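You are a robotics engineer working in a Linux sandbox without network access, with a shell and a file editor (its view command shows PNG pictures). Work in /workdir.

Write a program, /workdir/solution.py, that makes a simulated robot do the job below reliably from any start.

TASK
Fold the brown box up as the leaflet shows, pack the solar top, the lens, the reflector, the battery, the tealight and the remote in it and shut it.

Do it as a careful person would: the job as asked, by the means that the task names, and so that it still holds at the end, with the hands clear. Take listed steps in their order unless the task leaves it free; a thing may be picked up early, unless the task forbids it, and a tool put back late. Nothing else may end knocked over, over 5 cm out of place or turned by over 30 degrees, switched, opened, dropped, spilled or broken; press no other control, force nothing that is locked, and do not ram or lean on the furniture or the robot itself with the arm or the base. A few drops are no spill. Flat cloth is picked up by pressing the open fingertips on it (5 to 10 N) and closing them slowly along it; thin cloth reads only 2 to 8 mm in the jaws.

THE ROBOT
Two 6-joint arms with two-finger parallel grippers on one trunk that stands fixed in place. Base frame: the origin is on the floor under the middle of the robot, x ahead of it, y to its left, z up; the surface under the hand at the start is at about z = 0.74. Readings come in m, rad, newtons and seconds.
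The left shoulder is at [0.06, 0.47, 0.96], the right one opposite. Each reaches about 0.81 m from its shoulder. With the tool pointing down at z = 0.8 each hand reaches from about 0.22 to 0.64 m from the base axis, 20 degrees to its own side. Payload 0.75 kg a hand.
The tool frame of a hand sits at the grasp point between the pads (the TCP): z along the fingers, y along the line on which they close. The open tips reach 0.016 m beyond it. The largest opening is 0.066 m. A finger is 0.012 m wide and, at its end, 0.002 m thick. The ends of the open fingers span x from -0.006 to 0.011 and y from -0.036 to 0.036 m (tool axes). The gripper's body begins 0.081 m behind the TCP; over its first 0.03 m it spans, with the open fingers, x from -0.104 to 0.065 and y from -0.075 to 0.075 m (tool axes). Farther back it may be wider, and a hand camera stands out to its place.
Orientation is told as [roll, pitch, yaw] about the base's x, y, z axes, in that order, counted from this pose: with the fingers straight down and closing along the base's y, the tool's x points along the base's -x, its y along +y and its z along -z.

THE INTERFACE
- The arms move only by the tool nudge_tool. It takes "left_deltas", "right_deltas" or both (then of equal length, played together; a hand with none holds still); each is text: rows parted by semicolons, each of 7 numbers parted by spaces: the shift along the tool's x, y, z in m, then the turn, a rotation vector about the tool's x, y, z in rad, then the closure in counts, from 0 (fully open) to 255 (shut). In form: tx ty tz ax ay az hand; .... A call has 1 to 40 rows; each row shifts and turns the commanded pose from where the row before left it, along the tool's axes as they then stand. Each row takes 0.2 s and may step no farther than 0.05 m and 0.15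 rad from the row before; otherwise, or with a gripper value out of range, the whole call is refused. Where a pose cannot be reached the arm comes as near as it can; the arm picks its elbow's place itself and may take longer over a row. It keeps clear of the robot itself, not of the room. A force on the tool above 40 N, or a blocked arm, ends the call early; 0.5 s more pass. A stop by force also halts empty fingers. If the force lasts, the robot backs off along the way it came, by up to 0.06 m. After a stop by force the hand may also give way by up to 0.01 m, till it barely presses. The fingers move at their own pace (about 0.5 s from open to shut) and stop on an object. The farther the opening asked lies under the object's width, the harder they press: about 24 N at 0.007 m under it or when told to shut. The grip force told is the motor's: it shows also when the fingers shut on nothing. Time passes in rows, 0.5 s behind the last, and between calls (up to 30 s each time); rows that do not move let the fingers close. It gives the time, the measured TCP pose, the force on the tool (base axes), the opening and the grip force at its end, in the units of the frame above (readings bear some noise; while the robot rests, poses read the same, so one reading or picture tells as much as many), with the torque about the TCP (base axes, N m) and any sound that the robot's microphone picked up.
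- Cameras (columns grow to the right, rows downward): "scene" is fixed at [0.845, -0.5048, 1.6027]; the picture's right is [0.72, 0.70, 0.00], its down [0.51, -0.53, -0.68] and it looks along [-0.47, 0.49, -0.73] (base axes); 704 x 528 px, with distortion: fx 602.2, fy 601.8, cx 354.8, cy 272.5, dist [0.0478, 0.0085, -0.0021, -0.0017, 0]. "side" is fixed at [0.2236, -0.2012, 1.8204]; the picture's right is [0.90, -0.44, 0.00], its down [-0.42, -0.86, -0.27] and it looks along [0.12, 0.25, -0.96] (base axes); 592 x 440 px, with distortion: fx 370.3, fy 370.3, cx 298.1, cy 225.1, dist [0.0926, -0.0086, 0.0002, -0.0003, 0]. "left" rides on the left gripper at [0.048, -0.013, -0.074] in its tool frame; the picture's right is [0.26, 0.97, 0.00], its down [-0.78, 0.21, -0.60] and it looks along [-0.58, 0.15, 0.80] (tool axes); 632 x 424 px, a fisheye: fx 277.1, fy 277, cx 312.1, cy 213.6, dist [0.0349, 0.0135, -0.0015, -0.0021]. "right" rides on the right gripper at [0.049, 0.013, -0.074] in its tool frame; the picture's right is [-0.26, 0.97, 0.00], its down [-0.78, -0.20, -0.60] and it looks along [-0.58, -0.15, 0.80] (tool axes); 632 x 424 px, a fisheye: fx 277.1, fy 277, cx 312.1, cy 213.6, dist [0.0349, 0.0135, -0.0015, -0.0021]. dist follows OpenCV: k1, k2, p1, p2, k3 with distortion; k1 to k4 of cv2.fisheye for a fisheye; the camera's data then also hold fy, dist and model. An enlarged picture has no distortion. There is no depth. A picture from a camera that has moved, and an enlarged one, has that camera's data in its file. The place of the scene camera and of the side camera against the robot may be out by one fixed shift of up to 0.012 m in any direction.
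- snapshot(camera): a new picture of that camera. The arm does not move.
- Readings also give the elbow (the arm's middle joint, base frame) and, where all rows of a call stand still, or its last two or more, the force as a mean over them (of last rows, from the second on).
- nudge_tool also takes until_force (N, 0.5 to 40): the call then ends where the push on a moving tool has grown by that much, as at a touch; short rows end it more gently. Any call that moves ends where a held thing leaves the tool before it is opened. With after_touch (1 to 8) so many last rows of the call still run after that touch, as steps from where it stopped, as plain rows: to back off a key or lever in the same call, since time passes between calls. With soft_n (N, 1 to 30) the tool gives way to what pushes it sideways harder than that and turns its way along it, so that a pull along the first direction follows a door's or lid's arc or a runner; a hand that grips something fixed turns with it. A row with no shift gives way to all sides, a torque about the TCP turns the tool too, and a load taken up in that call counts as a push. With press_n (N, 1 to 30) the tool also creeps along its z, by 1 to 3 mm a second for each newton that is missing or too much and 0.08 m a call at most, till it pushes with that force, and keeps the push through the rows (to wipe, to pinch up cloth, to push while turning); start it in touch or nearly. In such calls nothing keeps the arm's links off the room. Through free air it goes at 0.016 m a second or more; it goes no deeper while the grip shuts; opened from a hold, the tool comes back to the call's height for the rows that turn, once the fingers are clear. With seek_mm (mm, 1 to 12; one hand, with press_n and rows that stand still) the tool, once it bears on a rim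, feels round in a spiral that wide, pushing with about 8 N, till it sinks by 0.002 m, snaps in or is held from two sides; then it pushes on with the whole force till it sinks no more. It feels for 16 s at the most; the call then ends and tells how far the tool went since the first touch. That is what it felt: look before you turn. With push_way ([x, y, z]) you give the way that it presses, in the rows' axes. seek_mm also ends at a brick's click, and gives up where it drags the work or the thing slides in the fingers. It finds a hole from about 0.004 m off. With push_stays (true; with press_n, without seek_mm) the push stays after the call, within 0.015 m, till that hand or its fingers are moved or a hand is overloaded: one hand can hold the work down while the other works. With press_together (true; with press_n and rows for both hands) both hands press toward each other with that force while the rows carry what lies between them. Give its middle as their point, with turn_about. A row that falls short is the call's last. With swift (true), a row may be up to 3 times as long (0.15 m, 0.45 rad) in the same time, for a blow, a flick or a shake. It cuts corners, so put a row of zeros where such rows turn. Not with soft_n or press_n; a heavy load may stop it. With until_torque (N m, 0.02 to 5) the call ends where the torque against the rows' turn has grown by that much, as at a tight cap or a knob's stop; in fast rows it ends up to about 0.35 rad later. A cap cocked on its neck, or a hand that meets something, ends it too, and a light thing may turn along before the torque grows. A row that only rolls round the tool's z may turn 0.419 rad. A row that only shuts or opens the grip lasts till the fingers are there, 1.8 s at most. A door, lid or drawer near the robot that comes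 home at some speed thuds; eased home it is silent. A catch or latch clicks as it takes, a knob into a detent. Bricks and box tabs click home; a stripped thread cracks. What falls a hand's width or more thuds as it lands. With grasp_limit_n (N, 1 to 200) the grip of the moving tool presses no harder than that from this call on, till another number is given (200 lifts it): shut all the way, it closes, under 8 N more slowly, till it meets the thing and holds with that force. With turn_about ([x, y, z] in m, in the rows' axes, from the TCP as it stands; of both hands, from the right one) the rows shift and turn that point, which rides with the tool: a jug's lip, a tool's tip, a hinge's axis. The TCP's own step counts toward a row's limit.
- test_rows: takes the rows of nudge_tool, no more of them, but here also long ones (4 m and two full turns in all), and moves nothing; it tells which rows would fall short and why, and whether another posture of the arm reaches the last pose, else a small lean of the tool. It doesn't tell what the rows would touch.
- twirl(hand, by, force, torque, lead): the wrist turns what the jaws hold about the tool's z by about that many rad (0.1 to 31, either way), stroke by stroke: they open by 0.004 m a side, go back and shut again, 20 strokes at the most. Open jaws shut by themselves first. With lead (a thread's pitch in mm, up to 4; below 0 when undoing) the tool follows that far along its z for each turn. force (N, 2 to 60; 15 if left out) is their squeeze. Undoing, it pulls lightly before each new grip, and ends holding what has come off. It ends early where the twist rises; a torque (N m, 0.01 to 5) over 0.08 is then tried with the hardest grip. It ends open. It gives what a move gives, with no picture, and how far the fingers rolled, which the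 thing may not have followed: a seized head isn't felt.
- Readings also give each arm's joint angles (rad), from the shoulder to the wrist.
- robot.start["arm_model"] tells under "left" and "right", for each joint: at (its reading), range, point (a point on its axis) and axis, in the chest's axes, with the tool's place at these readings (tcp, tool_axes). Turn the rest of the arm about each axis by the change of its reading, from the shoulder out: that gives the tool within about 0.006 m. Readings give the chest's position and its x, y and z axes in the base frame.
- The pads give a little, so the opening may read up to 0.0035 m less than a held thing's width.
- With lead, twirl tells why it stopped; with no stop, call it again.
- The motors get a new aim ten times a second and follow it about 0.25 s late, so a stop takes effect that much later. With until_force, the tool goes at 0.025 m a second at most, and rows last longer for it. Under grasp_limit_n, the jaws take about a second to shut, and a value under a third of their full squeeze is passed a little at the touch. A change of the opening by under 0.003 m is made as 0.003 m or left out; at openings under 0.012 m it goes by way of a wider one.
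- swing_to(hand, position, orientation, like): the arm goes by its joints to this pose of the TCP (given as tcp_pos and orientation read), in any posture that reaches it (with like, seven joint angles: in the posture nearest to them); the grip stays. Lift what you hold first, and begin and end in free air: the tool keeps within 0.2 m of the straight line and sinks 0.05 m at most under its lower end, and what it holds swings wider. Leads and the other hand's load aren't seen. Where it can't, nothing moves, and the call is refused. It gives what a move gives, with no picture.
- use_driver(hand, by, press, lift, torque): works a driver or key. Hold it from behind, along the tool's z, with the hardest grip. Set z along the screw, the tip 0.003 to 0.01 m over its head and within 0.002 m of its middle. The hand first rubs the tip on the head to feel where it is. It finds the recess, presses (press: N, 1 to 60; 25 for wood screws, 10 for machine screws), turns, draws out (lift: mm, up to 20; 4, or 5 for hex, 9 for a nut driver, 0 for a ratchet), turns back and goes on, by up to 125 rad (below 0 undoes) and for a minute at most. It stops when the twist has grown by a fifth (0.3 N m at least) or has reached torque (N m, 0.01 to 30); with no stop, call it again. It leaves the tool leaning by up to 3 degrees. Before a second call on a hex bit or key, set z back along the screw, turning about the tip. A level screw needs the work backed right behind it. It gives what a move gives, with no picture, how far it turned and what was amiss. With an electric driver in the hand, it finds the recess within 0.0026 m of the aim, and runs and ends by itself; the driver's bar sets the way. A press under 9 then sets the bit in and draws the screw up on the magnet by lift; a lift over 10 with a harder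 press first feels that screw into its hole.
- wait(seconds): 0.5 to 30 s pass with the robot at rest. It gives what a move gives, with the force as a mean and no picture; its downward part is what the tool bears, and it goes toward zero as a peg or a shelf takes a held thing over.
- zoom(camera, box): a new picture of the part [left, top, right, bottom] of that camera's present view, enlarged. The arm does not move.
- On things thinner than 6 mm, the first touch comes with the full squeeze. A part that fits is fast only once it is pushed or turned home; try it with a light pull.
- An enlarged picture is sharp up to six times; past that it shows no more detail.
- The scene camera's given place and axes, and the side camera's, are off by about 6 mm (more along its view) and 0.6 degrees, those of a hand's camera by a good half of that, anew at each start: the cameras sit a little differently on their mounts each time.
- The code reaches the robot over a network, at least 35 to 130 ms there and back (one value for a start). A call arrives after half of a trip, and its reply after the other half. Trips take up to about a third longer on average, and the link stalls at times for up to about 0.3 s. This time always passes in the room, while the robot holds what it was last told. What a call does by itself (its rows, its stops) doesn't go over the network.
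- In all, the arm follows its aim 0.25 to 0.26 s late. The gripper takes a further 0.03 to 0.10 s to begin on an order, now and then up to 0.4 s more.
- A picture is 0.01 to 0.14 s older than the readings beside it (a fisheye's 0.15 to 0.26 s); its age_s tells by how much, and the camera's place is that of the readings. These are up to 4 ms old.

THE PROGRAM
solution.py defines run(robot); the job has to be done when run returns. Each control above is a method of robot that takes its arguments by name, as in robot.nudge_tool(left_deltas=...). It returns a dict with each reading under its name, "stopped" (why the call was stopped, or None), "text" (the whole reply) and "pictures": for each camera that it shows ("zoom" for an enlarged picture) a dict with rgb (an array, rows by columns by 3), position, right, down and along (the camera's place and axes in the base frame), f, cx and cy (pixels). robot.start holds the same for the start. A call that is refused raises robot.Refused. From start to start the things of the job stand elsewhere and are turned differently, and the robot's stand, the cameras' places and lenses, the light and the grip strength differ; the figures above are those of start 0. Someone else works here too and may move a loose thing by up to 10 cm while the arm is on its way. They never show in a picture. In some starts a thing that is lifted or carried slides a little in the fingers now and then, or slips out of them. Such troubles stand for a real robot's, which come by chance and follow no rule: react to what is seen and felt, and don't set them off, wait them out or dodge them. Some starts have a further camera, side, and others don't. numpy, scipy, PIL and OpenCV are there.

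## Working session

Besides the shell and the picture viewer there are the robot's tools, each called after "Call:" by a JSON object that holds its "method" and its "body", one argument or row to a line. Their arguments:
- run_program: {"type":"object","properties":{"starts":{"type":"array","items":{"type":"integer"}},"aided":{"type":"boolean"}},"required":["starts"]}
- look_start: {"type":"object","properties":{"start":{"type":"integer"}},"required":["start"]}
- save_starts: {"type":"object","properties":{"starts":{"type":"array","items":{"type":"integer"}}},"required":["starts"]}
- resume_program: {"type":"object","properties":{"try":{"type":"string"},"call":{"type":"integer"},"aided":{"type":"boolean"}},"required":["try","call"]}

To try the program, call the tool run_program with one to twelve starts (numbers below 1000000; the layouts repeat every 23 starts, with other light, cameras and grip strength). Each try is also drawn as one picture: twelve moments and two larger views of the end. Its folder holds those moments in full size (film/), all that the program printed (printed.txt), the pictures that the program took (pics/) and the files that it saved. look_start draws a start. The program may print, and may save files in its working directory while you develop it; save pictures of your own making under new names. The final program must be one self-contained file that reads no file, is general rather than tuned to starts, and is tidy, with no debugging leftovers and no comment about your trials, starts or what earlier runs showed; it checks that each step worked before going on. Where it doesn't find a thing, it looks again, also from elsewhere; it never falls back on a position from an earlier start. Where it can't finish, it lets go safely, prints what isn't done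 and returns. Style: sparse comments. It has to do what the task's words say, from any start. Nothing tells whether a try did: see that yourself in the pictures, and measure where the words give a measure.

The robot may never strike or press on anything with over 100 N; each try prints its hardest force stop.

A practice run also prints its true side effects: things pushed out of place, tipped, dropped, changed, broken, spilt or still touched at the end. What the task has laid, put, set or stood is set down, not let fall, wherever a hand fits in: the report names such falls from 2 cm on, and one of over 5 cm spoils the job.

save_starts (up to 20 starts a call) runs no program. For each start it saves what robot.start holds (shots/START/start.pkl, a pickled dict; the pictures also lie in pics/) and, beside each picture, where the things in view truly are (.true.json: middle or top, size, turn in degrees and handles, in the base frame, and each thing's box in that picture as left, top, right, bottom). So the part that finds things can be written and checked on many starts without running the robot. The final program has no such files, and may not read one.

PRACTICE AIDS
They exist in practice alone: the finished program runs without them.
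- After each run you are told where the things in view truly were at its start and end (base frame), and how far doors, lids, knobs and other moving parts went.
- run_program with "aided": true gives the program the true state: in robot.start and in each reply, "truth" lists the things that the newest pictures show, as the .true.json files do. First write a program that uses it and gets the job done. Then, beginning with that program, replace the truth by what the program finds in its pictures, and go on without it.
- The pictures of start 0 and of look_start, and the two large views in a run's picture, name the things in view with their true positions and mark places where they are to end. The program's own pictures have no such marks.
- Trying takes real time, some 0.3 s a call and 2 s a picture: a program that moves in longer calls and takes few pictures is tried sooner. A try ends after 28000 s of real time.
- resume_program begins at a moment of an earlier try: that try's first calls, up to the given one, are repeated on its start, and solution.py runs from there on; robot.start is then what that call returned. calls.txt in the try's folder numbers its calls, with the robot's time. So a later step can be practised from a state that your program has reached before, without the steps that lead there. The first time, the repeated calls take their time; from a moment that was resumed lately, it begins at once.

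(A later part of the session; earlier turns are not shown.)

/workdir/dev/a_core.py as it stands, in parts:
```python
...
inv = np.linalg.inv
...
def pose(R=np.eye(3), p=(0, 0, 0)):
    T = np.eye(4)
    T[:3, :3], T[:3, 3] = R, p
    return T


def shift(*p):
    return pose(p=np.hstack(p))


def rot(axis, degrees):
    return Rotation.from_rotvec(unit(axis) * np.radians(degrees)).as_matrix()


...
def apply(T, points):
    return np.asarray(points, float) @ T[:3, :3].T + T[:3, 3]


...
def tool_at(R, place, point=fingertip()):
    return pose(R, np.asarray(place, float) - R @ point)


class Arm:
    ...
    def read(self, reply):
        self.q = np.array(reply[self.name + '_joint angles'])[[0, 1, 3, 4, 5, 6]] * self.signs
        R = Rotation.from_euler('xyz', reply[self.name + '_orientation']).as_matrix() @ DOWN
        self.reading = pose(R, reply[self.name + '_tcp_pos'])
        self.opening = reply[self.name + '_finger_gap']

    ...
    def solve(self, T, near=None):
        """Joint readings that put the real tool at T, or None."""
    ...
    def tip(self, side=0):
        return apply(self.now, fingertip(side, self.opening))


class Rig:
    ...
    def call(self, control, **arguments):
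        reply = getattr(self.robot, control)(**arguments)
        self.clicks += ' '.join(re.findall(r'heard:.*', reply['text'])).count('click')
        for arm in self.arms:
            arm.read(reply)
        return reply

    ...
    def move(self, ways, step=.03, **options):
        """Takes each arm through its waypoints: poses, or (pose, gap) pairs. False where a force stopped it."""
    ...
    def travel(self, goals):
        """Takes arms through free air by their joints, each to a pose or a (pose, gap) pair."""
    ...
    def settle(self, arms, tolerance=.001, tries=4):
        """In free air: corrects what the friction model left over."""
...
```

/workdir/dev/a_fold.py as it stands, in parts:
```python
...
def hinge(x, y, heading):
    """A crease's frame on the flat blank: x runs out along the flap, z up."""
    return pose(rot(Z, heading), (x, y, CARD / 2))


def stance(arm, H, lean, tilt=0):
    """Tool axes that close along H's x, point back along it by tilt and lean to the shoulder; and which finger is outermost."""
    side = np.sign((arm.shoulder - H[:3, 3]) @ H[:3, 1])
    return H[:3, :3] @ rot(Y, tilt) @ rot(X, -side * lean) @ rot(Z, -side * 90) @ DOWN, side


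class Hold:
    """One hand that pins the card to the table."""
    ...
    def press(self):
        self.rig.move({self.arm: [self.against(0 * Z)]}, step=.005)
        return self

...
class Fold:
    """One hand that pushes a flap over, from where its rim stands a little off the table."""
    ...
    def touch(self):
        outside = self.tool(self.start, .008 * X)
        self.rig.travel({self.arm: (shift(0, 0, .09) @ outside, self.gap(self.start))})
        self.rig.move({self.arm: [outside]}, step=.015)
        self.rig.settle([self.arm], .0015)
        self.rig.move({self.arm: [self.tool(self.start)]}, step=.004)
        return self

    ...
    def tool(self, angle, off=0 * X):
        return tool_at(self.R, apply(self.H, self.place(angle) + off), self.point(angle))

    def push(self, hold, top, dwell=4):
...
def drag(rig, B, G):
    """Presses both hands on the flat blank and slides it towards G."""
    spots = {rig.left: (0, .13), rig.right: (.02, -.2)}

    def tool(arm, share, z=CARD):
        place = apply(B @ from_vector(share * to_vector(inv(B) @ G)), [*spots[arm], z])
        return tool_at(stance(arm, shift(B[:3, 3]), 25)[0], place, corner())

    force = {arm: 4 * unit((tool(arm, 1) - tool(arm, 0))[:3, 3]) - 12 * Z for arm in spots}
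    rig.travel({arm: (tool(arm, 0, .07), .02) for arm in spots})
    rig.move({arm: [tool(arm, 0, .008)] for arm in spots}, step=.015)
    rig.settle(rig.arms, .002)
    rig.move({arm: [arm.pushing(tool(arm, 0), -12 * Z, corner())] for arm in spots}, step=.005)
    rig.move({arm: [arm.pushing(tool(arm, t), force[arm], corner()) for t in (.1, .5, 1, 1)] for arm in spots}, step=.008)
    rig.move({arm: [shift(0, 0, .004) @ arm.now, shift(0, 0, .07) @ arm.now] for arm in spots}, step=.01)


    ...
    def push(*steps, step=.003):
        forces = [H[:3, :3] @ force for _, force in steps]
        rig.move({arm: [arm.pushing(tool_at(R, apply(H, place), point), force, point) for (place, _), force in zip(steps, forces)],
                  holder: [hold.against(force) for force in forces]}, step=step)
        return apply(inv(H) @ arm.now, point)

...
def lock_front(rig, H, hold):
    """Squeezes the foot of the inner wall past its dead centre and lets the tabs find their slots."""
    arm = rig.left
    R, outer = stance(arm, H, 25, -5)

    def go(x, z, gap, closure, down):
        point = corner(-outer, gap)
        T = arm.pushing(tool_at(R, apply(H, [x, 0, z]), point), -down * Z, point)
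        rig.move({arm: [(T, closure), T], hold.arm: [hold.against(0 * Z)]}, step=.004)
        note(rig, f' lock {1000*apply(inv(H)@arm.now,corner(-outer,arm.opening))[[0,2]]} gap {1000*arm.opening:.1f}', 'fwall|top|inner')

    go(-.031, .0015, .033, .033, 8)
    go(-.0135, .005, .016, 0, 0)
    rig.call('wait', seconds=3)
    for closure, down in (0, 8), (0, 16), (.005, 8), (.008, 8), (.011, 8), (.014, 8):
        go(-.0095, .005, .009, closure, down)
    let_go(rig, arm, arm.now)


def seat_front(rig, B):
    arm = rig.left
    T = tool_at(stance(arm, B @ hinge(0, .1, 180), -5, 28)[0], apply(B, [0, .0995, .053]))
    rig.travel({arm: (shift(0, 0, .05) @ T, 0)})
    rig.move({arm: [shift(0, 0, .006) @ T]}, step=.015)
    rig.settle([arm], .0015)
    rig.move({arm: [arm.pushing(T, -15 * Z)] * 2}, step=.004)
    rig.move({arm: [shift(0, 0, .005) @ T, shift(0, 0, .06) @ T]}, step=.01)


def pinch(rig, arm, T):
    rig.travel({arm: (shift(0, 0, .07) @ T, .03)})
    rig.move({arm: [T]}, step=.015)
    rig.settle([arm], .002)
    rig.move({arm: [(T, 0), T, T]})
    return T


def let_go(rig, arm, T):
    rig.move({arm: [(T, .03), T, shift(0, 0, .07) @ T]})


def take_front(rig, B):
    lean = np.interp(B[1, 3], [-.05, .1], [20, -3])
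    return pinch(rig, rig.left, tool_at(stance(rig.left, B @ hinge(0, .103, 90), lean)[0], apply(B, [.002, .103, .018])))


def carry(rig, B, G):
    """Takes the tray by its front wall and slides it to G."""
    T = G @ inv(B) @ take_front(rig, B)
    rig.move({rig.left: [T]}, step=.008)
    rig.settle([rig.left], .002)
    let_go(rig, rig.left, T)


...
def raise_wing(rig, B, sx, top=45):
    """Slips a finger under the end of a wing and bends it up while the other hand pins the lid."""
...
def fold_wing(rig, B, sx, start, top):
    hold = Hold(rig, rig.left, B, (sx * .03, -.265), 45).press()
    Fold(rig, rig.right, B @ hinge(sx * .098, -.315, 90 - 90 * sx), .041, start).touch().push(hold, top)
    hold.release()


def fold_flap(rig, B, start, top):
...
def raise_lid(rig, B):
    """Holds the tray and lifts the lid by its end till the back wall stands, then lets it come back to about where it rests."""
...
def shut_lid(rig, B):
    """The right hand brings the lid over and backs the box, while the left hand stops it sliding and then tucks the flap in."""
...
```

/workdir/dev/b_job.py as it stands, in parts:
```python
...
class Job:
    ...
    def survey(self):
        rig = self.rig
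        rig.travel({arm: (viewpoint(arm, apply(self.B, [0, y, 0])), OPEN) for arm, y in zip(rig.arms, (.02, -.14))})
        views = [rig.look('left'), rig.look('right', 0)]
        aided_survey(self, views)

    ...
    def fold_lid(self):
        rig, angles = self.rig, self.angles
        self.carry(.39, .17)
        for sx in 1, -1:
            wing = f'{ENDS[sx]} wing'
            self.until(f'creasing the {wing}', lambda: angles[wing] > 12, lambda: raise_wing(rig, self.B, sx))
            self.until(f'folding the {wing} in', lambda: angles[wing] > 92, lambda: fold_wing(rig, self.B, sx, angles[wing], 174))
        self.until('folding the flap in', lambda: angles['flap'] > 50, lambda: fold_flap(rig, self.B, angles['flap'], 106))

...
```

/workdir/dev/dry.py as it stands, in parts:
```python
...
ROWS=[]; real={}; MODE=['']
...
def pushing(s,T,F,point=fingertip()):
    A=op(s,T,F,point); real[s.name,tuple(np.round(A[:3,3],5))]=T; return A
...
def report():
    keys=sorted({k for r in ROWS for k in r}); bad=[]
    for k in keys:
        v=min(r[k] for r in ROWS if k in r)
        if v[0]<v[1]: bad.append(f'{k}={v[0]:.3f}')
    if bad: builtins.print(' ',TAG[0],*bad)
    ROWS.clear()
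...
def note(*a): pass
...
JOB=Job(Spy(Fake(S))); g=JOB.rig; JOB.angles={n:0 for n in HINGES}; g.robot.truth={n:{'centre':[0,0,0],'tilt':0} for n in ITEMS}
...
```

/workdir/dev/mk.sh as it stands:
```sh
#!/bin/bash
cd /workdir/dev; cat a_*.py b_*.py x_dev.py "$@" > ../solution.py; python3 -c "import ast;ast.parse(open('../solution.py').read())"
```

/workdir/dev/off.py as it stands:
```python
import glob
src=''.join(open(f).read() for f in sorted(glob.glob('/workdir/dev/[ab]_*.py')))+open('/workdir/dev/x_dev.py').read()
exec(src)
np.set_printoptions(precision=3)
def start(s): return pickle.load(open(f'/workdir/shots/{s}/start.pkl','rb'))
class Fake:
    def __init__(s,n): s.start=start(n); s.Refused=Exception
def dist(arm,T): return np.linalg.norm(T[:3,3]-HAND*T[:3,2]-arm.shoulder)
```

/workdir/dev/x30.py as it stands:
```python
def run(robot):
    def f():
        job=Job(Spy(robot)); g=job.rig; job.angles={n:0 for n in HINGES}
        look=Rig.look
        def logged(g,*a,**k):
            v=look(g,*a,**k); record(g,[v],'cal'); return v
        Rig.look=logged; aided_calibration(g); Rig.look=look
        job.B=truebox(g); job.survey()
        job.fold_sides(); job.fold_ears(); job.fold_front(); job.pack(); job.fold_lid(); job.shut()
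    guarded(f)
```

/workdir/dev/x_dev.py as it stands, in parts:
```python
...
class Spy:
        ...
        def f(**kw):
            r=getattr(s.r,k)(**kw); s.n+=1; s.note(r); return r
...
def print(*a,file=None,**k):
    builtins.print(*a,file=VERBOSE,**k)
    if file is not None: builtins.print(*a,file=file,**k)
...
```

Call:
{"method": "run_program", "body": {
  "starts": [14,20,17],
  "aided": true
}}

```text
start 14: the program ran to its end; ended at 1457 s after 742 calls; force stops 0; side effects: none; picture: runs/052_start14/film.png
truly, at the start (base frame, m): brown box middle [0.416, -0.064, 0.741], turned 174.0 degrees; solar top middle [0.357, 0.218, 0.75], turned -3.0 degrees; brown box inside top [0.415, -0.065, 0.743], turned 174.0 degrees; lens middle [0.341, 0.322, 0.751], turned -23.0 degrees; reflector middle [0.449, 0.211, 0.752], turned -23.0 degrees; battery middle [0.442, 0.337, 0.748], turned 18.0 degrees; tealight middle [0.519, 0.215, 0.753], turned 7.0 degrees; remote middle [0.642, 0.23, 0.748], turned -4.0 degrees; brown box right side middle [0.289, -0.049, 0.741], turned to 0.0 degrees (shut 90.0, open 0.0); brown box right front ear middle [0.304, 0.082, 0.741], turned to -0.0 degrees (shut 90.0, open 0.0); brown box front wall middle [0.43, 0.068, 0.741], turned to -0.0 degrees (shut 90.0, open 0.0); brown box wall top middle [0.434, 0.096, 0.741], turned to -0.0 degrees (shut 90.0, open 0.0); brown box inner wall middle [0.437, 0.125, 0.741], turned to 0.0 degrees (shut 90.0, open 0.0); brown box right back ear middle [0.275, -0.18, 0.741], turned to 0.0 degrees (shut 90.0, open 0.0); brown box back wall middle [0.401, -0.195, 0.741], turned to -0.0 degrees (shut 90.0, open 0.0); brown box left side middle [0.542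, -0.078, 0.741], turned to 0.0 degrees (shut 90.0, open 0.0)
truly, at the end (base frame, m): brown box middle [0.392, 0.187, 0.741], turned 177.0 degrees; solar top middle [0.429, 0.13, 0.753], turned -33.0 degrees; brown box inside top [0.392, 0.185, 0.743], turned 177.0 degrees; lens middle [0.35, 0.131, 0.754], turned -34.0 degrees; reflector middle [0.432, 0.184, 0.755], turned -31.0 degrees; battery middle [0.353, 0.196, 0.751], turned -94.0 degrees; tealight middle [0.357, 0.249, 0.756], turned -17.0 degrees; remote middle [0.434, 0.242, 0.751], turned -94.0 degrees; brown box right lid wing middle [0.262, -0.068, 0.752], turned to 30.6 degrees (shut 90.0, open 0.0); brown box right front ear middle [0.326, 0.295, 0.767], turned to 89.6 degrees (shut 90.0, open 0.0); brown box lid flap middle [0.369, -0.194, 0.742], turned to 0.6 degrees (shut 90.0, open 0.0); brown box wall top middle [0.398, 0.29, 0.793], turned to 84.4 degrees (shut 90.0, open 0.0); brown box lid middle [0.376, -0.072, 0.741], turned to 0.0 degrees (shut 90.0, open 0.0); brown box right side middle [0.29, 0.193, 0.767], turned to 90.0 degrees (shut 90.0, open 0.0); brown box front wall middle [0.398, 0.294, 0.767], turned to 89.5 degrees (shut 90.0, open 0.0); brown box inner wall middle [0.398, 0.287, 0.768], turned to 94.7 degrees (shut 90.0, open 0.0)
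truly, parts that move: brown box right side turns from 90 (shut) to 0 (open) degrees: 0 at the start, 0 to 152 on the way, 90 at the end; brown box right front ear turns from 90 (shut) to 0 (open) degrees: -0 at the start, -49.3 to 155.7 on the way, 89.6 at the end; brown box front wall turns from 90 (shut) to 0 (open) degrees: -0 at the start, -0.1 to 91.2 on the way, 89.5 at the end; brown box wall top turns from 90 (shut) to 0 (open) degrees: -0 at the start, -0 to 96.9 on the way, 84.4 at the end; brown box inner wall turns from 90 (shut) to 0 (open) degrees: 0 at the start, 0 to 111 on the way, 94.7 at the end; brown box right back ear turns from 90 (shut) to 0 (open) degrees: 0 at the start, -49.2 to 156.3 on the way, 90 at the end; brown box back wall turns from 90 (shut) to 0 (open) degrees: -0 at the start, -3.1 to 12.3 on the way, -0 at the end; brown box left side turns from 90 (shut) to 0 (open) degrees: 0 at the start, 0 to 146.9 on the way, 89.1 at the end
FAILED folding the near wing in: Trouble('folding the near wing in')

start 20: the program ran to its end; ended at 822 s after 399 calls; force stops 0; side effects: none; picture: runs/052_start20/film.png
truly, at the start (base frame, m): brown box middle [0.433, -0.095, 0.741], turned 167.0 degrees; solar top middle [0.335, 0.221, 0.75], turned 26.0 degrees; brown box inside top [0.432, -0.097, 0.743], turned 167.0 degrees; lens middle [0.365, 0.314, 0.751], turned 1.0 degrees; reflector middle [0.485, 0.199, 0.752], turned 24.0 degrees; battery middle [0.445, 0.293, 0.748], turned -27.0 degrees; tealight middle [0.559, 0.229, 0.753], turned 34.0 degrees; remote middle [0.471, 0.384, 0.748], turned 10.0 degrees; brown box right side middle [0.309, -0.068, 0.741], turned to 0.0 degrees (shut 90.0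, open 0.0); brown box right front ear middle [0.338, 0.062, 0.741], turned to -0.0 degrees (shut 90.0, open 0.0); brown box front wall middle [0.462, 0.034, 0.741], turned to -0.0 degrees (shut 90.0, open 0.0); brown box wall top middle [0.468, 0.062, 0.741], turned to -0.0 degrees (shut 90.0, open 0.0); brown box right back ear middle [0.28, -0.196, 0.741], turned to 0.0 degrees (shut 90.0, open 0.0); brown box inner wall middle [0.474, 0.09, 0.741], turned to 0.0 degrees (shut 90.0, open 0.0); brown box back wall middle [0.404, -0.224, 0.741], turned to -0.0 degrees (shut 90.0, open 0.0); stock carton middle [0.485, 0.645, 0.765], turned -91.0 degrees
truly, at the end (base frame, m): brown box middle [0.403, -0.091, 0.741], turned 179.0 degrees; solar top middle [0.335, 0.221, 0.75], turned 26.0 degrees; brown box inside top [0.403, -0.093, 0.743], turned 179.0 degrees; lens middle [0.365, 0.314, 0.751], turned 1.0 degrees; reflector middle [0.485, 0.199, 0.752], turned 24.0 degrees; battery middle [0.445, 0.293, 0.748], turned -27.0 degrees; tealight middle [0.559, 0.229, 0.753], turned 34.0 degrees; remote middle [0.471, 0.384, 0.748], turned 10.0 degrees; brown box right lid wing middle [0.279, -0.351, 0.742], turned to 1.0 degrees (shut 90.0, open 0.0); brown box right front ear middle [0.333, 0.014, 0.767], turned to 89.6 degrees (shut 90.0, open 0.0); brown box wall top middle [0.405, 0.012, 0.794], turned to 70.1 degrees (shut 90.0, open 0.0); brown box front wall middle [0.405, 0.015, 0.767], turned to 89.7 degrees (shut 90.0, open 0.0); brown box inner wall middle [0.405, 0.008, 0.77], turned to 107.2 degrees (shut 90.0, open 0.0); brown box right back ear middle [0.327, -0.192, 0.767], turned to 90.8 degrees (shut 90.0, open 0.0); brown box lid middle [0.397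, -0.351, 0.741], turned to 0.0 degrees (shut 90.0, open 0.0); brown box right side middle [0.301, -0.089, 0.767], turned to 90.2 degrees (shut 90.0, open 0.0)
truly, parts that move: brown box right side turns from 90 (shut) to 0 (open) degrees: 0 at the start, 0 to 157.3 on the way, 90.2 at the end; brown box right front ear turns from 90 (shut) to 0 (open) degrees: -0 at the start, -66.8 to 158.2 on the way, 89.6 at the end; brown box front wall turns from 90 (shut) to 0 (open) degrees: -0 at the start, -0.1 to 90.6 on the way, 89.7 at the end; brown box wall top turns from 90 (shut) to 0 (open) degrees: -0 at the start, -0 to 98.1 on the way, 70.1 at the end; brown box right back ear turns from 90 (shut) to 0 (open) degrees: 0 at the start, -66.7 to 155.5 on the way, 90.8 at the end; brown box inner wall turns from 90 (shut) to 0 (open) degrees: 0 at the start, 0 to 109.8 on the way, 107.2 at the end; brown box back wall turns from 90 (shut) to 0 (open) degrees: -0 at the start, -3.1 to 12.2 on the way, 0 at the end; brown box lid flap turns from 90 (shut) to 0 (open) degrees: 0 at the start, 0 to 0 on the way, 0 at the end
FAILED seating the tabs: Trouble('seating the tabs')

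start 17: the program ran to its end; ended at 841 s after 411 calls; force stops 0; side effects: none; picture: runs/052_start17/film.png
truly, at the start (base frame, m): brown box middle [0.39, -0.06, 0.741], turned -154.0 degrees; solar top middle [0.317, 0.252, 0.75], turned -1.0 degrees; brown box inside top [0.391, -0.062, 0.743], turned -154.0 degrees; lens middle [0.291, 0.403, 0.751], turned -30.0 degrees; reflector middle [0.481, 0.204, 0.752], turned -30.0 degrees; battery middle [0.4, 0.375, 0.748], turned -4.0 degrees; tealight middle [0.468, 0.363, 0.753], turned -13.0 degrees; remote middle [0.555, 0.349, 0.748], turned -1.0 degrees; brown box front wall middle [0.332, 0.059, 0.741], turned to -0.0 degrees (shut 90.0, open 0.0); brown box right front ear middle [0.218, 0.003, 0.741], turned to -0.0 degrees (shut 90.0, open 0.0); brown box wall top middle [0.319, 0.084, 0.741], turned to -0.0 degrees (shut 90.0, open 0.0); brown box inner wall middle [0.307, 0.11, 0.741], turned to 0.0 degrees (shut 90.0, open 0.0); brown box right side middle [0.276, -0.116, 0.741], turned to 0.0 degrees (shut 90.0, open 0.0); brown box left front ear middle [0.446, 0.114, 0.741], turned to -0.0 degrees (shut 90.0, open 0.0); brown box left side middle [0.504, -0.005, 0.741], turned to 0.0 degrees (shut 90.0, open 0.0); brown box back wall middle [0.448, -0.179, 0.741], turned to -0.0 degrees (shut 90.0, open 0.0)
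truly, at the end (base frame, m): brown box middle [0.401, -0.111, 0.742], turned -177.0 degrees; solar top middle [0.317, 0.252, 0.75], turned -1.0 degrees; brown box inside top [0.401, -0.113, 0.743], turned -177.0 degrees; lens middle [0.291, 0.403, 0.751], turned -30.0 degrees; reflector middle [0.481, 0.204, 0.752], turned -30.0 degrees; battery middle [0.4, 0.375, 0.748], turned -4.0 degrees; tealight middle [0.468, 0.363, 0.753], turned -13.0 degrees; remote middle [0.555, 0.349, 0.748], turned -1.0 degrees; brown box right lid wing middle [0.296, -0.379, 0.742], turned to 1.0 degrees (shut 90.0, open 0.0); brown box right front ear middle [0.324, -0.011, 0.767], turned to 89.6 degrees (shut 90.0, open 0.0); brown box wall top middle [0.396, -0.008, 0.794], turned to 69.9 degrees (shut 90.0, open 0.0); brown box front wall middle [0.396, -0.005, 0.767], turned to 89.8 degrees (shut 90.0, open 0.0); brown box inner wall middle [0.396, -0.012, 0.77], turned to 108.2 degrees (shut 90.0, open 0.0); brown box right back ear middle [0.333, -0.216, 0.767], turned to 93.6 degrees (shut 90.0, open 0.0); brown box left front ear middle [0.469, -0.005, 0.768], turned to 89.6 degrees (shut 90.0, open 0.0); brown box lid middle [0.413, -0.37, 0.741], turned to 0.0 degrees (shut 90.0, open 0.0)
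truly, parts that move: brown box front wall turns from 90 (shut) to 0 (open) degrees: -0 at the start, -0.1 to 91.2 on the way, 89.8 at the end; brown box right front ear turns from 90 (shut) to 0 (open) degrees: -0 at the start, -72.6 to 155.5 on the way, 89.6 at the end; brown box wall top turns from 90 (shut) to 0 (open) degrees: -0 at the start, -0 to 98.4 on the way, 69.9 at the end; brown box inner wall turns from 90 (shut) to 0 (open) degrees: 0 at the start, 0 to 110.1 on the way, 108.2 at the end; brown box right side turns from 90 (shut) to 0 (open) degrees: 0 at the start, 0 to 159.2 on the way, 90.5 at the end; brown box left front ear turns from 90 (shut) to 0 (open) degrees: -0 at the start, -23.3 to 152 on the way, 89.6 at the end; brown box left side turns from 90 (shut) to 0 (open) degrees: 0 at the start, 0 to 144.6 on the way, 88.3 at the end; brown box back wall turns from 90 (shut) to 0 (open) degrees: -0 at the start, -3.1 to 12.3 on the way, 0 at the end
FAILED seating the tabs: Trouble('seating the tabs')
```

```bash
cd /workdir; for d in $(ls -d runs/* | tail -3); do echo $d; grep -v "^JUMP" $d/out.txt | sed 's/JUMP.*//' | tr -s ' \n' ' ' | cut -c1-2500; echo; done
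```

```text
runs/052_start14
 -> [0.416, -0.064] -6 placing the blank -> [0.398, -0.085] -2 creasing the near side -> near side=9 [0.396, -0.093] -4 creasing the far side -> near side=14 far side=14 [0.397, -0.093] -3 folding the far side up -> far side=88 far front ear=-14 far back ear=-14 [0.395, -0.093] -3 folding the near side up -> near side=88 near front ear=-25 near back ear=-25 [0.397, -0.096] -2 folding the front ears in -> near side=82 near front ear=92 far side=79 far front ear=88 [0.397, -0.096] -2 folding the back ears in -> near back ear=91 far back ear=89 [0.397, -0.097] -2 creasing the front wall -> near side=90 front wall=7 back wall=-3 [0.397, -0.097] -3 folding the front wall -> far side=88 far front ear=90 front wall=90 wall top=75 inner wall=104 back wall=0 [0.399, -0.098] -2 seating the tabs -> wall top=89 inner wall=90 [0.398, -0.097] -2 moving the box -> [0.391, 0.02] 0 solar top lens reflector battery tealight remote -> [0.391, 0.019] 0 moving the box -> [0.39, 0.169] -1 creasing the far wing -> far wing=17 [0.385, 0.179] -1 folding the far wing in -> far wing=98 [0.387, 0.178] -2 creasing the near wing -> near wing=31 [0.392, 0.186] -3 folding the near wing in -> [0.392, 0.187] -3 folding the near wing in 1 -> [0.392, 0.187] -3 folding the near wing in 2 -> [0.392, 0.187] -3 

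runs/052_start17
 -> [0.39, -0.06] 26 placing the blank -> [0.398, -0.097] 8 placing the blank 1 -> [0.398, -0.098] 5 placing the blank 2 -> [0.395, -0.092] 2 creasing the near side -> near side=8 [0.394, -0.097] 2 creasing the far side -> near side=13 far side=14 [0.396, -0.095] 2 folding the far side up -> far side=86 far front ear=-10 far back ear=-10 [0.39, -0.098] 2 folding the near side up -> near side=88 near front ear=-39 near back ear=-39 [0.395, -0.102] 3 folding the front ears in -> near side=85 near front ear=92 far side=76 far front ear=88 [0.395, -0.102] 3 folding the back ears in -> near back ear=94 far back ear=87 [0.398, -0.107] 3 creasing the front wall -> near side=91 front wall=8 back wall=-3 [0.399, -0.108] 3 folding the front wall -> far side=88 far front ear=90 front wall=90 wall top=70 inner wall=109 back wall=0 [0.4, -0.11] 3 seating the tabs -> [0.4, -0.111] 3 seating the tabs 1 -> [0.401, -0.111] 3 seating the tabs 2 -> [0.401, -0.111] 3 

runs/052_start20
 -> [0.433, -0.095] -13 placing the blank -> [0.408, -0.086] -6 placing the blank 1 -> [0.4, -0.086] -3 placing the blank 2 -> [0.399, -0.087] -1 creasing the near side -> near side=9 [0.397, -0.093] -2 creasing the far side -> near side=14 far side=14 [0.399, -0.09] -2 folding the far side up -> far side=93 far front ear=-40 far back ear=-40 [0.399, -0.091] -2 folding the near side up -> near side=85 near front ear=-36 near back ear=-36 [0.401, -0.092] -1 folding the front ears in -> near side=82 near front ear=91 far side=85 far front ear=91 [0.401, -0.092] -1 folding the back ears in -> near side=84 near back ear=91 far back ear=90 [0.402, -0.093] -1 creasing the front wall -> near side=90 front wall=8 back wall=-3 [0.403, -0.095] -1 folding the front wall -> far side=90 front wall=90 wall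 top=70 inner wall=109 back wall=0 [0.403, -0.094] -1 seating the tabs -> [0.403, -0.092] -1 seating the tabs 1 -> [0.403, -0.09] -1 seating the tabs 2 -> [0.403, -0.091] -1 
```

```bash
cd /workdir; for s in 052_start17 052_start20 052_start14 050_start0; do echo $s; awk '/## folding the front wall 0/,/## seating the tabs 1|## moving/' runs/$s/verbose.txt | tail -n +13 | cut -c1-150; done; awk '/## creasing the near wing 0/,/## folding the near wing in 1/' runs/052_start14/verbose.txt | cut -c1-150 | head -16; grep -h "^left\|^right\|^\[" runs/052_start14/verbose.txt | head -20
```

```text
052_start17
 a 180 e [ 4.5 -7.8] b [-4.9  8.5] gap 51 51 fwall=90.7 walltop=88.9 innerwall=12.3 [0.4, -0.108] -177.0
 a 195 e [ 1.2 -1.8] b [-5.7  9.6] gap 45 46 fwall=90.6 walltop=96.7 innerwall=10.9 [0.4, -0.108] -177.0
 a 210 e [-0.3  4.3] b [-5.5  7. ] gap 40 42 fwall=90.6 walltop=96.8 innerwall=16.3 [0.4, -0.108] -177.0
 a 225 e [2.2 4. ] b [-6.8  4.6] gap 36 38 fwall=90.6 walltop=98.4 innerwall=33.4 [0.4, -0.108] -177.0
stopped: stopped in row 3 (left hand): the held thing left the tool; the commanded pose is now the measured one
 a 240 e [3.6 7.2] b [-9.   0.3] gap 29 27 fwall=90.6 walltop=98.2 innerwall=53.4 [0.401, -0.11] -178.0
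 lock [-32.4   6.9] gap 32.8 fwall=90.5 walltop=97.8 innerwall=54.9 [0.401, -0.11] -178.0
 lock [-10.3   8.5] gap 8.6 fwall=90.4 walltop=70.0 innerwall=110.1 [0.401, -0.11] -177.0
 lock [-9.7  7.4] gap 8.6 fwall=90.4 walltop=70.2 innerwall=109.9 [0.401, -0.11] -177.0
 lock [-10.1   8.2] gap 8.6 fwall=90.4 walltop=70.3 innerwall=109.8 [0.401, -0.11] -177.0
 lock [-9.4  7.7] gap 8.6 fwall=90.4 walltop=70.4 innerwall=109.8 [0.401, -0.11] -177.0
 lock [-10.2   7.7] gap 9.4 fwall=90.1 walltop=71.6 innerwall=108.5 [0.401, -0.11] -177.0
 lock [-11.5   8.7] gap 10.5 fwall=89.9 walltop=69.4 innerwall=109.2 [0.401, -0.11] -177.0
 lock [-13.    8.5] gap 13.7 fwall=89.8 walltop=69.4 innerwall=109.1 [0.401, -0.11] -177.0
  -> far side=88 far front ear=90 front wall=90 wall top=70 inner wall=109 back wall=0 [0.4, -0.11] 3
## seating the tabs 0 call 375
seating the tabs   -> [0.4, -0.111] 3
## seating the tabs 1 call 387
052_start20
 a 180 e [ 4.8 -5.6] b [-3.   7.3] gap 51 52 fwall=90.6 walltop=83.7 innerwall=11.4 [0.403, -0.094] 179.0
 a 195 e [ 0.8 -0.6] b [-3.5  7.6] gap 45 46 fwall=90.6 walltop=94.1 innerwall=10.0 [0.403, -0.094] 179.0
 a 210 e [1.3 2.1] b [-4.3  6.4] gap 40 42 fwall=90.6 walltop=98.0 innerwall=16.1 [0.403, -0.094] 179.0
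 a 225 e [1.6 4.3] b [-5.3  3.8] gap 36 39 fwall=90.6 walltop=98.1 innerwall=29.9 [0.403, -0.094] 179.0
 a 240 e [3.  5.6] b [-7.   0.4] gap 29 32 fwall=90.6 walltop=98.0 innerwall=47.8 [0.403, -0.094] 179.0
 lock [-32.5   1. ] gap 35.5 fwall=88.4 walltop=95.3 innerwall=52.0 [0.403, -0.094] 179.0
 lock [-19.    1.5] gap 21.8 fwall=88.7 walltop=84.2 innerwall=81.1 [0.403, -0.094] 179.0
 lock [-12.6   2.4] gap 15.5 fwall=89.2 walltop=72.7 innerwall=99.8 [0.403, -0.094] 178.0
 lock [-12.    0.9] gap 15.5 fwall=89.3 walltop=72.5 innerwall=100.2 [0.403, -0.094] 178.0
 lock [-6.9  1.4] gap 9.2 fwall=90.3 walltop=70.3 innerwall=109.8 [0.403, -0.094] 179.0
 lock [-6.3  1.3] gap 9.2 fwall=90.3 walltop=70.4 innerwall=109.7 [0.403, -0.094] 179.0
 lock [-8.7  1.7] gap 11.8 fwall=89.8 walltop=69.6 innerwall=108.8 [0.403, -0.094] 179.0
 lock [-11.1   1.5] gap 14.8 fwall=89.8 walltop=69.6 innerwall=108.8 [0.403, -0.094] 179.0
  -> far side=90 front wall=90 wall top=70 inner wall=109 back wall=0 [0.403, -0.094] -1
## seating the tabs 0 call 363
seating the tabs   -> [0.403, -0.092] -1
## seating the tabs 1 call 375
052_start14
 a 180 e [ 3.6 -2.2] b [-2.   8.2] gap 51 50 fwall=90.9 walltop=68.3 innerwall=23.7 [0.398, -0.097] 177.0
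 a 195 e [ 0.9 -0.4] b [-2.6  8.4] gap 45 44 fwall=90.6 walltop=75.7 innerwall=31.0 [0.398, -0.097] 177.0
 a 210 e [ 1.  -1.6] b [-3.1  9.4] gap 40 41 fwall=90.6 walltop=91.5 innerwall=29.8 [0.398, -0.097] 177.0
 a 225 e [1.9 4.9] b [-4.3  6.4] gap 36 37 fwall=90.6 walltop=94.1 innerwall=34.8 [0.398, -0.097] 177.0
 a 240 e [2.6 2.6] b [-5.9  4.9] gap 29 30 fwall=90.5 walltop=96.9 innerwall=54.4 [0.398, -0.098] 177.0
 lock [-28.    0.8] gap 32.3 fwall=88.7 walltop=96.2 innerwall=60.4 [0.398, -0.098] 177.0
 lock [-8.2  1.5] gap 8.8 fwall=90.4 walltop=69.1 innerwall=111.0 [0.399, -0.098] 177.0
 lock [-8.4  1.8] gap 8.8 fwall=90.4 walltop=69.3 innerwall=110.8 [0.399, -0.098] 177.0
 lock [-8.7  1.7] gap 8.8 fwall=90.4 walltop=69.6 innerwall=110.5 [0.399, -0.098] 177.0
 lock [-8.6  1.6] gap 8.8 fwall=90.4 walltop=69.7 innerwall=110.4 [0.399, -0.098] 177.0
 lock [-8.5  1.3] gap 9.5 fwall=90.0 walltop=71.1 innerwall=109.0 [0.399, -0.098] 177.0
 lock [-11.1   0.5] gap 13.9 fwall=89.7 walltop=73.3 innerwall=105.6 [0.399, -0.098] 177.0
 lock [-10.8   1.2] gap 14.3 fwall=89.7 walltop=74.4 innerwall=104.5 [0.399, -0.098] 177.0
  -> far side=88 far front ear=90 front wall=90 wall top=75 inner wall=104 back wall=0 [0.399, -0.098] -2
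## seating the tabs 0 call 343
seating the tabs HEARD heard: click, click
  -> wall top=89 inner wall=90 [0.398, -0.097] -2
## moving the box 0 call 355
050_start0
 a 180 e [ 5.3 -4.5] b [-4.3 10.3] gap 51 51 fwall=90.7 walltop=84.6 innerwall=11.9 [0.402, -0.096] 177.0
 a 195 e [ 1.6 -2. ] b [-5.2 11.5] gap 45 45 fwall=90.6 walltop=96.2 innerwall=11.9 [0.402, -0.096] 177.0
 a 210 e [-1.3  2.8] b [-4.5  9.8] gap 40 41 fwall=90.6 walltop=98.2 innerwall=18.7 [0.402, -0.096] 177.0
 a 225 e [0.7 2.8] b [-4.9  8.1] gap 36 37 fwall=90.6 walltop=98.3 innerwall=35.6 [0.402, -0.096] 177.0
 a 240 e [1.5 2.5] b [-5.8  6.6] gap 29 31 fwall=90.5 walltop=97.7 innerwall=52.9 [0.402, -0.096] 177.0
 lock [-37.    1.9] gap 37.2 fwall=89.1 walltop=96.3 innerwall=48.4 [0.402, -0.096] 177.0
 lock [-15.7   3.5] gap 15.2 fwall=90.5 walltop=70.4 innerwall=101.9 [0.402, -0.096] 177.0
 lock [-9.8  2.9] gap 8.8 fwall=90.4 walltop=70.8 innerwall=109.4 [0.402, -0.096] 177.0
 lock [-10.    2.9] gap 8.8 fwall=90.4 walltop=73.2 innerwall=107.0 [0.402, -0.096] 177.0
 lock [-9.8  2.8] gap 9.2 fwall=90.4 walltop=74.3 innerwall=106.0 [0.402, -0.096] 177.0
 lock [-10.    2.8] gap 9.6 fwall=89.7 walltop=76.6 innerwall=103.6 [0.402, -0.096] 177.0
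 lock [-11.4   2.3] gap 11.6 fwall=89.6 walltop=77.2 innerwall=101.8 [0.402, -0.096] 177.0
 lock [-13.    2.3] gap 14.8 fwall=89.6 walltop=77.2 innerwall=101.8 [0.402, -0.096] 177.0
  -> far side=90 far front ear=90 front wall=90 wall top=77 inner wall=102 back wall=0 [0.403, -0.098] -3
## seating the tabs 0 call 371
seating the tabs HEARD heard: click, click
  -> wall top=90 inner wall=89 [0.405, -0.098] -3
## moving the box 0 call 382
## creasing the near wing 0 call 590
creasing the near wing  tilted fwall=89.5 walltop=85.3 innerwall=95.2 [0.386, 0.183] 177.0 tilt 11
 lowered fwall=90.3 walltop=85.3 innerwall=95.3 lid=2.6 [0.387, 0.18] 178.0
 w 22 e [2.1 3.6 1.5] Nlidwing=36.8 Flidwing=98.2 [0.392, 0.185] 177.0
 w 34 e [1.5 3.  0. ] Nlidwing=44.6 Flidwing=98.2 [0.392, 0.185] 177.0
 w 45 e [0.6 2.  2.2] Nlidwing=55.7 Flidwing=98.2 [0.392, 0.185] 177.0
 w 45 e [1.7 1.7 2. ] Nlidwing=57.1 Flidwing=98.2 [0.392, 0.185] 177.0
  -> near wing=31 [0.392, 0.186] -3
## folding the near wing in 0 call 616
folding the near wing in  a 32.8 e 0.2 30.0 b -0.1 -18.0 Nside=90.1 Nlidwing=30.8 Flidwing=98.1 [0.392, 0.186] 177.0
 a 42.8 e 3.5 9.6 b -5.4 -23.5 Nside=90.1 Nlidwing=30.8 Flidwing=98.1 [0.392, 0.186] 177.0
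 a 52.8 e 1.6 7.0 b -10.3 -26.4 Nside=90.1 Nlidwing=30.8 Flidwing=98.1 [0.392, 0.186] 177.0
 a 62.8 e 0.5 2.1 b -15.0 -25.5 Nside=90.1 Nlidwing=30.8 Flidwing=98.1 [0.392, 0.186] 177.0
 a 72.8 e -2.8 -1.2 b -17.5 -21.8 Nside=90.1 Nlidwing=30.8 Flidwing=98.1 [0.392, 0.186] 177.0
 a 82.8 e -5.1 -3.8 b -18.0 -16.1 Nside=90.1 Nlidwing=30.8 Flidwing=98.1 [0.392, 0.186] 177.0
 a 92.8 e -7.5 -2.4 b -16.0 -11.3 Nside=90.1 Nlidwing=30.8 Flidwing=98.1 [0.392, 0.186] 177.0
left 167 [ 1.9  1.6  2.3 19.6  7.2 -6. ] 1
left 153 [-1.7  3.   3.5 -7.3 -7.2 -5.9] 3
left 147 [-2.8 -0.2  0.   1.7  9.9  1.8] 7
left 146 [ 1.1  2.9  0.1  4.7  2.  -0.2] 14
left 176 [-2.   2.7  2.4  1.1  0.9  1. ] 29
left 203 [-1.8  1.7 -1.3  3.8  0.9  3.5] 34
left 213 [ 1.1 -0.9  0.2 -1.2 -5.1 -2.8] 40
left 132 [ 1.2 -1.3 -0.8  1.3 -3.1 -0.3] 51
[10.2  3.3 -7.6 11.9 30.8 -9.8] [ 1.7  3.1  2.3 -0.3  4.   2.1]
right 137 [-13.    3.2   1.2  19.9  56.5 -25.7] 7
right 124 [-0.5  1.6  1.4 -4.2 -2.1 -6.3] 8
right 168 [-0.3 -0.5 -4.4 11.4 -1.5 -0.3] 18
right 163 [-0.6  0.6 -0.2  3.4 -4.1 -1.9] 20
right 100 [ 2.4 -2.9  1.1 -9.  -0.7 -3.8] 25
right 150 [-1.3  1.4  1.   1.9  0.1 -2.7] 29
right 128 [ 0.6 -0.4 -0.9  1.6 -3.  -1.1] 31
right 135 [ 0.3 -0.8 -0.5 -0.6 -1.2 -3.2] 33
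[  3.   -1.   -8.3  16.5  33.6 -64.5] [-4.3 -0.1 -0.1  3.9 -5.5 -5. ]
```

```bash
cd /workdir && python3 - <<'E'
p='dev/a_fold.py'; s=open(p).read()
a=s.index('def seat_front'); b=s.index('def pinch')
s=s[:a]+'''def seat_front(rig, B):
    """Squeezes the foot of the inner wall and eases off again, while the other hand presses the tabs down."""
    left, right = rig.arms
    T = tool_at(stance(right, B @ hinge(0, .1, 180), 5, 33)[0], apply(B, [-.08, .0995, .054]))
    rig.travel({right: (shift(0, -.1, .06) @ T, 0)})
    held = take_front(rig, B, .06, .011)
    note(rig, f' pinched {1000*left.opening:.1f}', 'fwall|top|inner')
    rig.move({right: [shift(0, 0, .02) @ T, shift(0, 0, .006) @ T]}, step=.015)
    rig.settle([right], .0015)
    rig.move({right: [right.pushing(T, -16 * Z)] * 2}, step=.004)
    note(rig, f' pressed {1000*apply(inv(B),right.tip())}', 'fwall|top|inner')
    for closure in .005, .008, .011, .014:
        rig.move({left: [(held, closure), held]})
        note(rig, f' gap {1000*left.opening:.1f}', 'fwall|top|inner')
    rig.move({right: [shift(0, 0, .005) @ T, shift(0, 0, .02) @ T, shift(0, -.1, .06) @ T]}, step=.015)
    let_go(rig, left, held)


'''+s[b:]
s=s.replace('''def take_front(rig, B):
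    lean = np.interp(B[1, 3], [-.05, .1], [20, -3])
    return pinch(rig, rig.left, tool_at(stance(rig.left, B @ hinge(0, .103, 90), lean)[0], apply(B, [.002, .103, .018])))''','''def take_front(rig, B, x=.002, z=.018):
    lean = np.interp(B[1, 3], [-.05, .1], [20, -3])
    return pinch(rig, rig.left, tool_at(stance(rig.left, B @ hinge(0, .103, 90), lean)[0], apply(B, [x, .103, z])))''')
s=s.replace('''    go(-.0135, .005, .016, 0, 0)
    rig.call('wait', seconds=3)
    for closure, down in (0, 8), (0, 16), (.005, 8), (.008, 8), (.011, 8), (.014, 8):
        go(-.0095, .005, .009, closure, down)''','''    go(-.0135, .007, .016, 0, 0)
    rig.call('wait', seconds=3)
    for closure, down in (0, 0), (0, 8), (.005, 8), (.008, 8), (.011, 8), (.014, 8):
        go(-.0095, .007, .009, closure, down)''')
s=s.replace('''    hold = Hold(rig, rig.left, B, (sx * .03, -.265), 45).press()
    Fold(rig, rig.right, B @ hinge(sx * .098, -.315, 90 - 90 * sx), .041, start)''','''    hold = Hold(rig, rig.left, B, (0, -.262), 48).press()
    Fold(rig, rig.right, B @ hinge(sx * .098, -.315, 90 - 90 * sx), .041, start, 39)''')
s=s.replace("for t in (.1, .5, 1, 1)]","for t in (.1, .5, 1.3, 1.3)]")
open(p,'w').write(s)
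E
python3 dev/dry.py 14 2>&1 | tail -22;  python3 dev/dry.py 14 .005 .015 -3 2>&1 | tail -22 | grep "wing\|seat\|flap\|lid"
```

```text
  creasing the near side l.xmin=0.197 r.leaflet=0.028
  creasing the far side l.xmin=0.179
  folding the near side up l.xmin=0.180
  folding the front wall hands=0.025 l.q4=0.199
  seating the tabs r.xmin=0.188 travelhands=0.014
  creasing the far wing l.joint=0.068 r.travelz=0.066
  folding the far wing in travelhands=0.019
  creasing the near wing r.travelz=0.068 r.xmin=0.194
  folding the near wing in r.joint=0.044 r.xmin=0.188
  folding the flap in l.joint=0.095
461 calls
  seating the tabs r.xmin=0.198 travelhands=0.003
  creasing the far wing l.joint=0.111 r.travelz=0.066
  creasing the near wing r.xmin=0.177
    try: JOB.survey(); JOB.fold_sides(); JOB.fold_ears(); JOB.fold_front(); JOB.pack(); JOB.fold_lid(); JOB.shut()
  File "<string>", line 980, in fold_lid
  File "<string>", line 638, in fold_wing
```

```bash
cd /workdir && cat > dev/dry2.py <<'E'
src0=open('/workdir/dev/dry.py').read()
import sys; sys.argv=[sys.argv[0],'14']
exec(src0[:src0.index('try: JOB.survey()')])
def trial(name,B,f):
    JOB.B=B; TAG[0]=''; JOB.survey(); ROWS.clear(); QS.clear()
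    try: f(B); JOB.survey()
    except Trouble as e: builtins.print(name,'TROUBLE',e); ROWS.clear(); return
    TAG[0]=name; report()
QS=[]
def at(x,y,a=0): return pose(rot(Z,a),[x,y,.74])
E
cat > /tmp/t.py <<'E'
exec(open('/workdir/dev/dry2.py').read())
for sx in (-1,1):
  for lean in (35,39):
    for B in at(.39,.17),at(.39,.19,-3),at(.40,.19,3),at(.40,.16,-3),at(.40,.15,3):
        a=g.right; F=Fold(g,a,B @ hinge(sx * .098, -.315, 90 - 90 * sx), .041, 20, lean)
        builtins.print(sx,lean,B[:2,3],*[np.round(q,2) if (q:=a.solve(T)) is not None else None for T in (shift(0,0,.09)@F.tool(20),F.tool(174))])
E
python3 /tmp/t.py
```

```text
-1 35 [0.39 0.17] [ 0.8   0.12  2.31  1.12  0.36 -1.81] [ 0.71  0.48  2.21  1.72  0.38 -2.55]
-1 35 [0.39 0.19] [ 0.92  0.14  2.29  1.07  0.26 -1.62] [ 0.81  0.48  2.2   1.91  0.31 -2.59]
-1 35 [0.4  0.19] [ 0.76  0.21  2.18  1.03  0.44 -1.79] [ 0.68  0.54  2.06  1.46  0.41 -2.33]
-1 35 [0.4  0.16] [ 0.83  0.1   2.35  1.15  0.31 -1.78] [ 0.72  0.46  2.25  1.88  0.35 -2.64]
-1 35 [0.4  0.15] [ 0.66  0.14  2.28  1.08  0.47 -1.93] [ 0.59  0.5   2.16  1.5   0.45 -2.47]
-1 39 [0.39 0.17] [ 0.77  0.13  2.35  1.39  0.39 -2.1 ] [ 0.67  0.5   2.23  1.86  0.46 -2.71]
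-1 39 [0.39 0.19] [ 0.89  0.14  2.33  1.46  0.29 -2.04] [ 0.78  0.5   2.23  2.07  0.4  -2.78]
-1 39 [0.4  0.19] [ 0.73  0.21  2.22  1.25  0.46 -2.03] [ 0.65  0.55  2.09  1.62  0.48 -2.51]
-1 39 [0.4  0.16] [ 0.8   0.1   2.39  1.47  0.34 -2.12] [ 0.69  0.48  2.28  2.    0.45 -2.8 ]
-1 39 [0.4  0.15] [ 0.63  0.15  2.31  1.27  0.51 -2.14] [ 0.56  0.52  2.18  1.62  0.52 -2.62]
1 35 [0.39 0.17] [ 0.43  0.68  1.35  0.71  1.07 -1.44] [ 0.47  0.75  1.59  0.87  0.83 -1.68]
1 35 [0.39 0.19] [ 0.48  0.63  1.44  0.73  0.98 -1.39] [ 0.52  0.73  1.65  0.93  0.75 -1.65]
1 35 [0.4  0.19] [ 0.45  0.82  1.08  0.67  1.19 -1.37] [ 0.49  0.86  1.37  0.79  0.93 -1.59]
1 35 [0.4  0.16] [ 0.41  0.62  1.46  0.73  1.01 -1.45] [ 0.46  0.71  1.68  0.92  0.78 -1.71]
1 35 [0.4  0.15] [ 0.38  0.76  1.2   0.68  1.18 -1.46] [ 0.41  0.81  1.47  0.8   0.93 -1.69]
1 39 [0.39 0.17] [ 0.41  0.67  1.4   0.8   1.05 -1.52] [ 0.45  0.76  1.62  0.98  0.83 -1.79]
1 39 [0.39 0.19] [ 0.45  0.63  1.48  0.83  0.96 -1.48] [ 0.5   0.73  1.68  1.06  0.75 -1.78]
1 39 [0.4  0.19] [ 0.43  0.81  1.13  0.75  1.16 -1.44] [ 0.46  0.86  1.4   0.89  0.92 -1.69]
1 39 [0.4  0.16] [ 0.39  0.62  1.5   0.82  0.99 -1.54] [ 0.43  0.72  1.71  1.04  0.78 -1.83]
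1 39 [0.4  0.15] [ 0.36  0.76  1.24  0.76  1.16 -1.53] [ 0.39  0.82  1.49  0.9   0.93 -1.78]
```

```bash
cd /workdir && python3 - <<'E'
p='dev/a_fold.py'; s=open(p).read()
s=s.replace('''(0, -.262), 48).press()''','''(-sx * .015, -.262), 48).press()''').replace('''.041, start, 39)''','''.041, start, 33 + 3 * sx)''')
s=s.replace('''    rig.travel({right: (shift(0, -.1, .06) @ T, 0)})
    held = take_front(rig, B, .06, .011)
''','''    held = take_front(rig, B, .06, .011)
    rig.travel({right: (shift(0, -.1, .06) @ T, 0)})
''')
open(p,'w').write(s)
E
cat > /tmp/t.py <<'E'
exec(open('/workdir/dev/dry2.py').read())
for B in at(.39,.17),at(.39,.19,-3),at(.40,.19,3),at(.40,.16,-3),at(.40,.15,3),at(.41,.18):
    builtins.print(B[:2,3])
    for sx in (-1,1):
        trial(f'raise {sx}',B,lambda B: raise_wing(g,B,sx))
        trial(f'wing {sx}',B,lambda B: fold_wing(g,B,sx,20,174))
    trial('flap',B,lambda B: fold_flap(g,B,0,106))
    trial('lid',B,lambda B: (raise_lid(g,B),shut_lid(g,B)))
for B in at(.4,-.095,-3),at(.4,-.11,3),at(.39,-.1,-3),at(.41,-.11,0):
    trial('seat',B,lambda B: seat_front(g,B))
E
python3 /tmp/t.py | sed 's/r.travelz=0.06[5-9]//' | grep "=\|\[\|TROUBLE"
```

```text
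[0.39 0.17]
  raise -1  r.xmin=0.194
  wing -1 l.joint=0.115 r.xmin=0.189
  raise 1 l.joint=0.068 
  wing 1 travelhands=0.019
  flap l.joint=0.095
[0.39 0.19]
  raise -1 r.xmin=0.172
  wing -1 r.q4=0.148 r.xmin=0.171
  wing 1 travelhands=0.022
[0.4  0.19]
  raise 1 l.joint=0.089 r.leaflet=0.018 
  wing 1 r.leaflet=0.025 travelhands=0.012
  flap l.joint=0.114
[0.4  0.16]
  raise -1  r.xmin=0.182
  wing -1 l.joint=0.077 r.q4=0.193 r.xmin=0.181
  raise 1 l.joint=0.022 
  wing 1 travelhands=0.023
  flap l.joint=0.058
[0.4  0.15]
  raise -1 l.joint=0.106 
  wing -1 l.joint=0.021
raise 1 TROUBLE the left hand cannot reach [ 0.436 -0.099  0.741]
  wing 1 l.joint=0.092 r.leaflet=0.025 travelhands=0.009
flap TROUBLE the left hand cannot reach [ 0.399 -0.112  0.722]
[0.41 0.18]
  wing -1 l.joint=0.096
  raise 1 l.joint=0.044 
  wing 1 travelhands=0.017
  flap l.joint=0.078
  seat r.xmin=0.198
  seat l.joint=0.108 r.xmin=0.189
  seat r.xmin=0.188
  seat l.joint=0.058 l.reach=0.012
```

```bash
cd /workdir && python3 - <<'E'
p='dev/a_fold.py'; s=open(p).read()
s=s.replace("[-.05, .1], [20, -3]","[-.1, .1], [26, -3]")
s=s.replace('''    hold = Hold(rig, rig.left, B, (-sx * .015, -.262), 48).press()
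    Fold(rig, rig.right, B @ hinge(sx * .098, -.315, 90 - 90 * sx), .041, start, 33 + 3 * sx).touch().push(hold, top)
''','''    fold = Fold(rig, rig.right, B @ hinge(sx * .098, -.315, 90 - 90 * sx), .041, start, 33 + 3 * sx).touch()
    hold = Hold(rig, rig.left, B, (-sx * .015, -.262), 48).press()
    fold.push(hold, top)
''')
open(p,'w').write(s)
p='dev/b_job.py'; s=open(p).read()
s=s.replace("self.carry(.39, .17)","self.carry(.398, .18)")
open(p,'w').write(s)
E
sed -i 's/at(.39,.17),at(.39,.19,-3),at(.40,.19,3),at(.40,.16,-3),at(.40,.15,3),at(.41,.18)/at(.398,.17),at(.39,.19,-3),at(.405,.21,3),at(.40,.21,-3)/' /tmp/t.py; python3 /tmp/t.py | sed 's/r.travelz=0.06[5-9]//' | grep "=\|\[\|TROUBLE"
```

```text
[0.398 0.17 ]
  wing -1 l.joint=0.097 r.xmin=0.197
  raise 1 l.joint=0.047 
  flap l.joint=0.077
[0.39 0.19]
  raise -1 r.xmin=0.172
  wing -1 r.q4=0.148 r.xmin=0.171
[0.405 0.21 ]
  raise 1 r.leaflet=0.013 
  wing 1 r.leaflet=0.020
  lid r.reach=0.011
[0.4  0.21]
  raise -1 r.xmin=0.182
  wing -1 r.q4=0.144 r.xmin=0.181
  lid r.reach=0.018
  seat hands=0.015 r.xmin=0.198
  seat hands=0.012 r.xmin=0.189
  seat hands=0.012 r.xmin=0.188
  seat hands=0.012 l.joint=0.113
```

```bash
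cd /workdir && python3 - <<'E'
p='dev/a_fold.py'; s=open(p).read()
s=s.replace("take_front(rig, B, .06, .011)","take_front(rig, B, .072, .011)").replace("[-.08, .0995, .054]","[-.085, .0995, .054]").replace("[-.1, .1], [26, -3]","[-.1, .1], [25, -3]")
open(p,'w').write(s)
E
python3 /tmp/t.py | grep seat; dev/mk.sh x30.py; python3 dev/dry.py 8 | tail -3
```

```text
  seat r.xmin=0.193
  seat l.joint=0.112 r.xmin=0.184
  seat r.xmin=0.183
  seat l.joint=0.067 l.reach=0.016 r.xmin=0.198
  folding the near wing in r.xmin=0.196
  folding the flap in l.joint=0.107
462 calls
```

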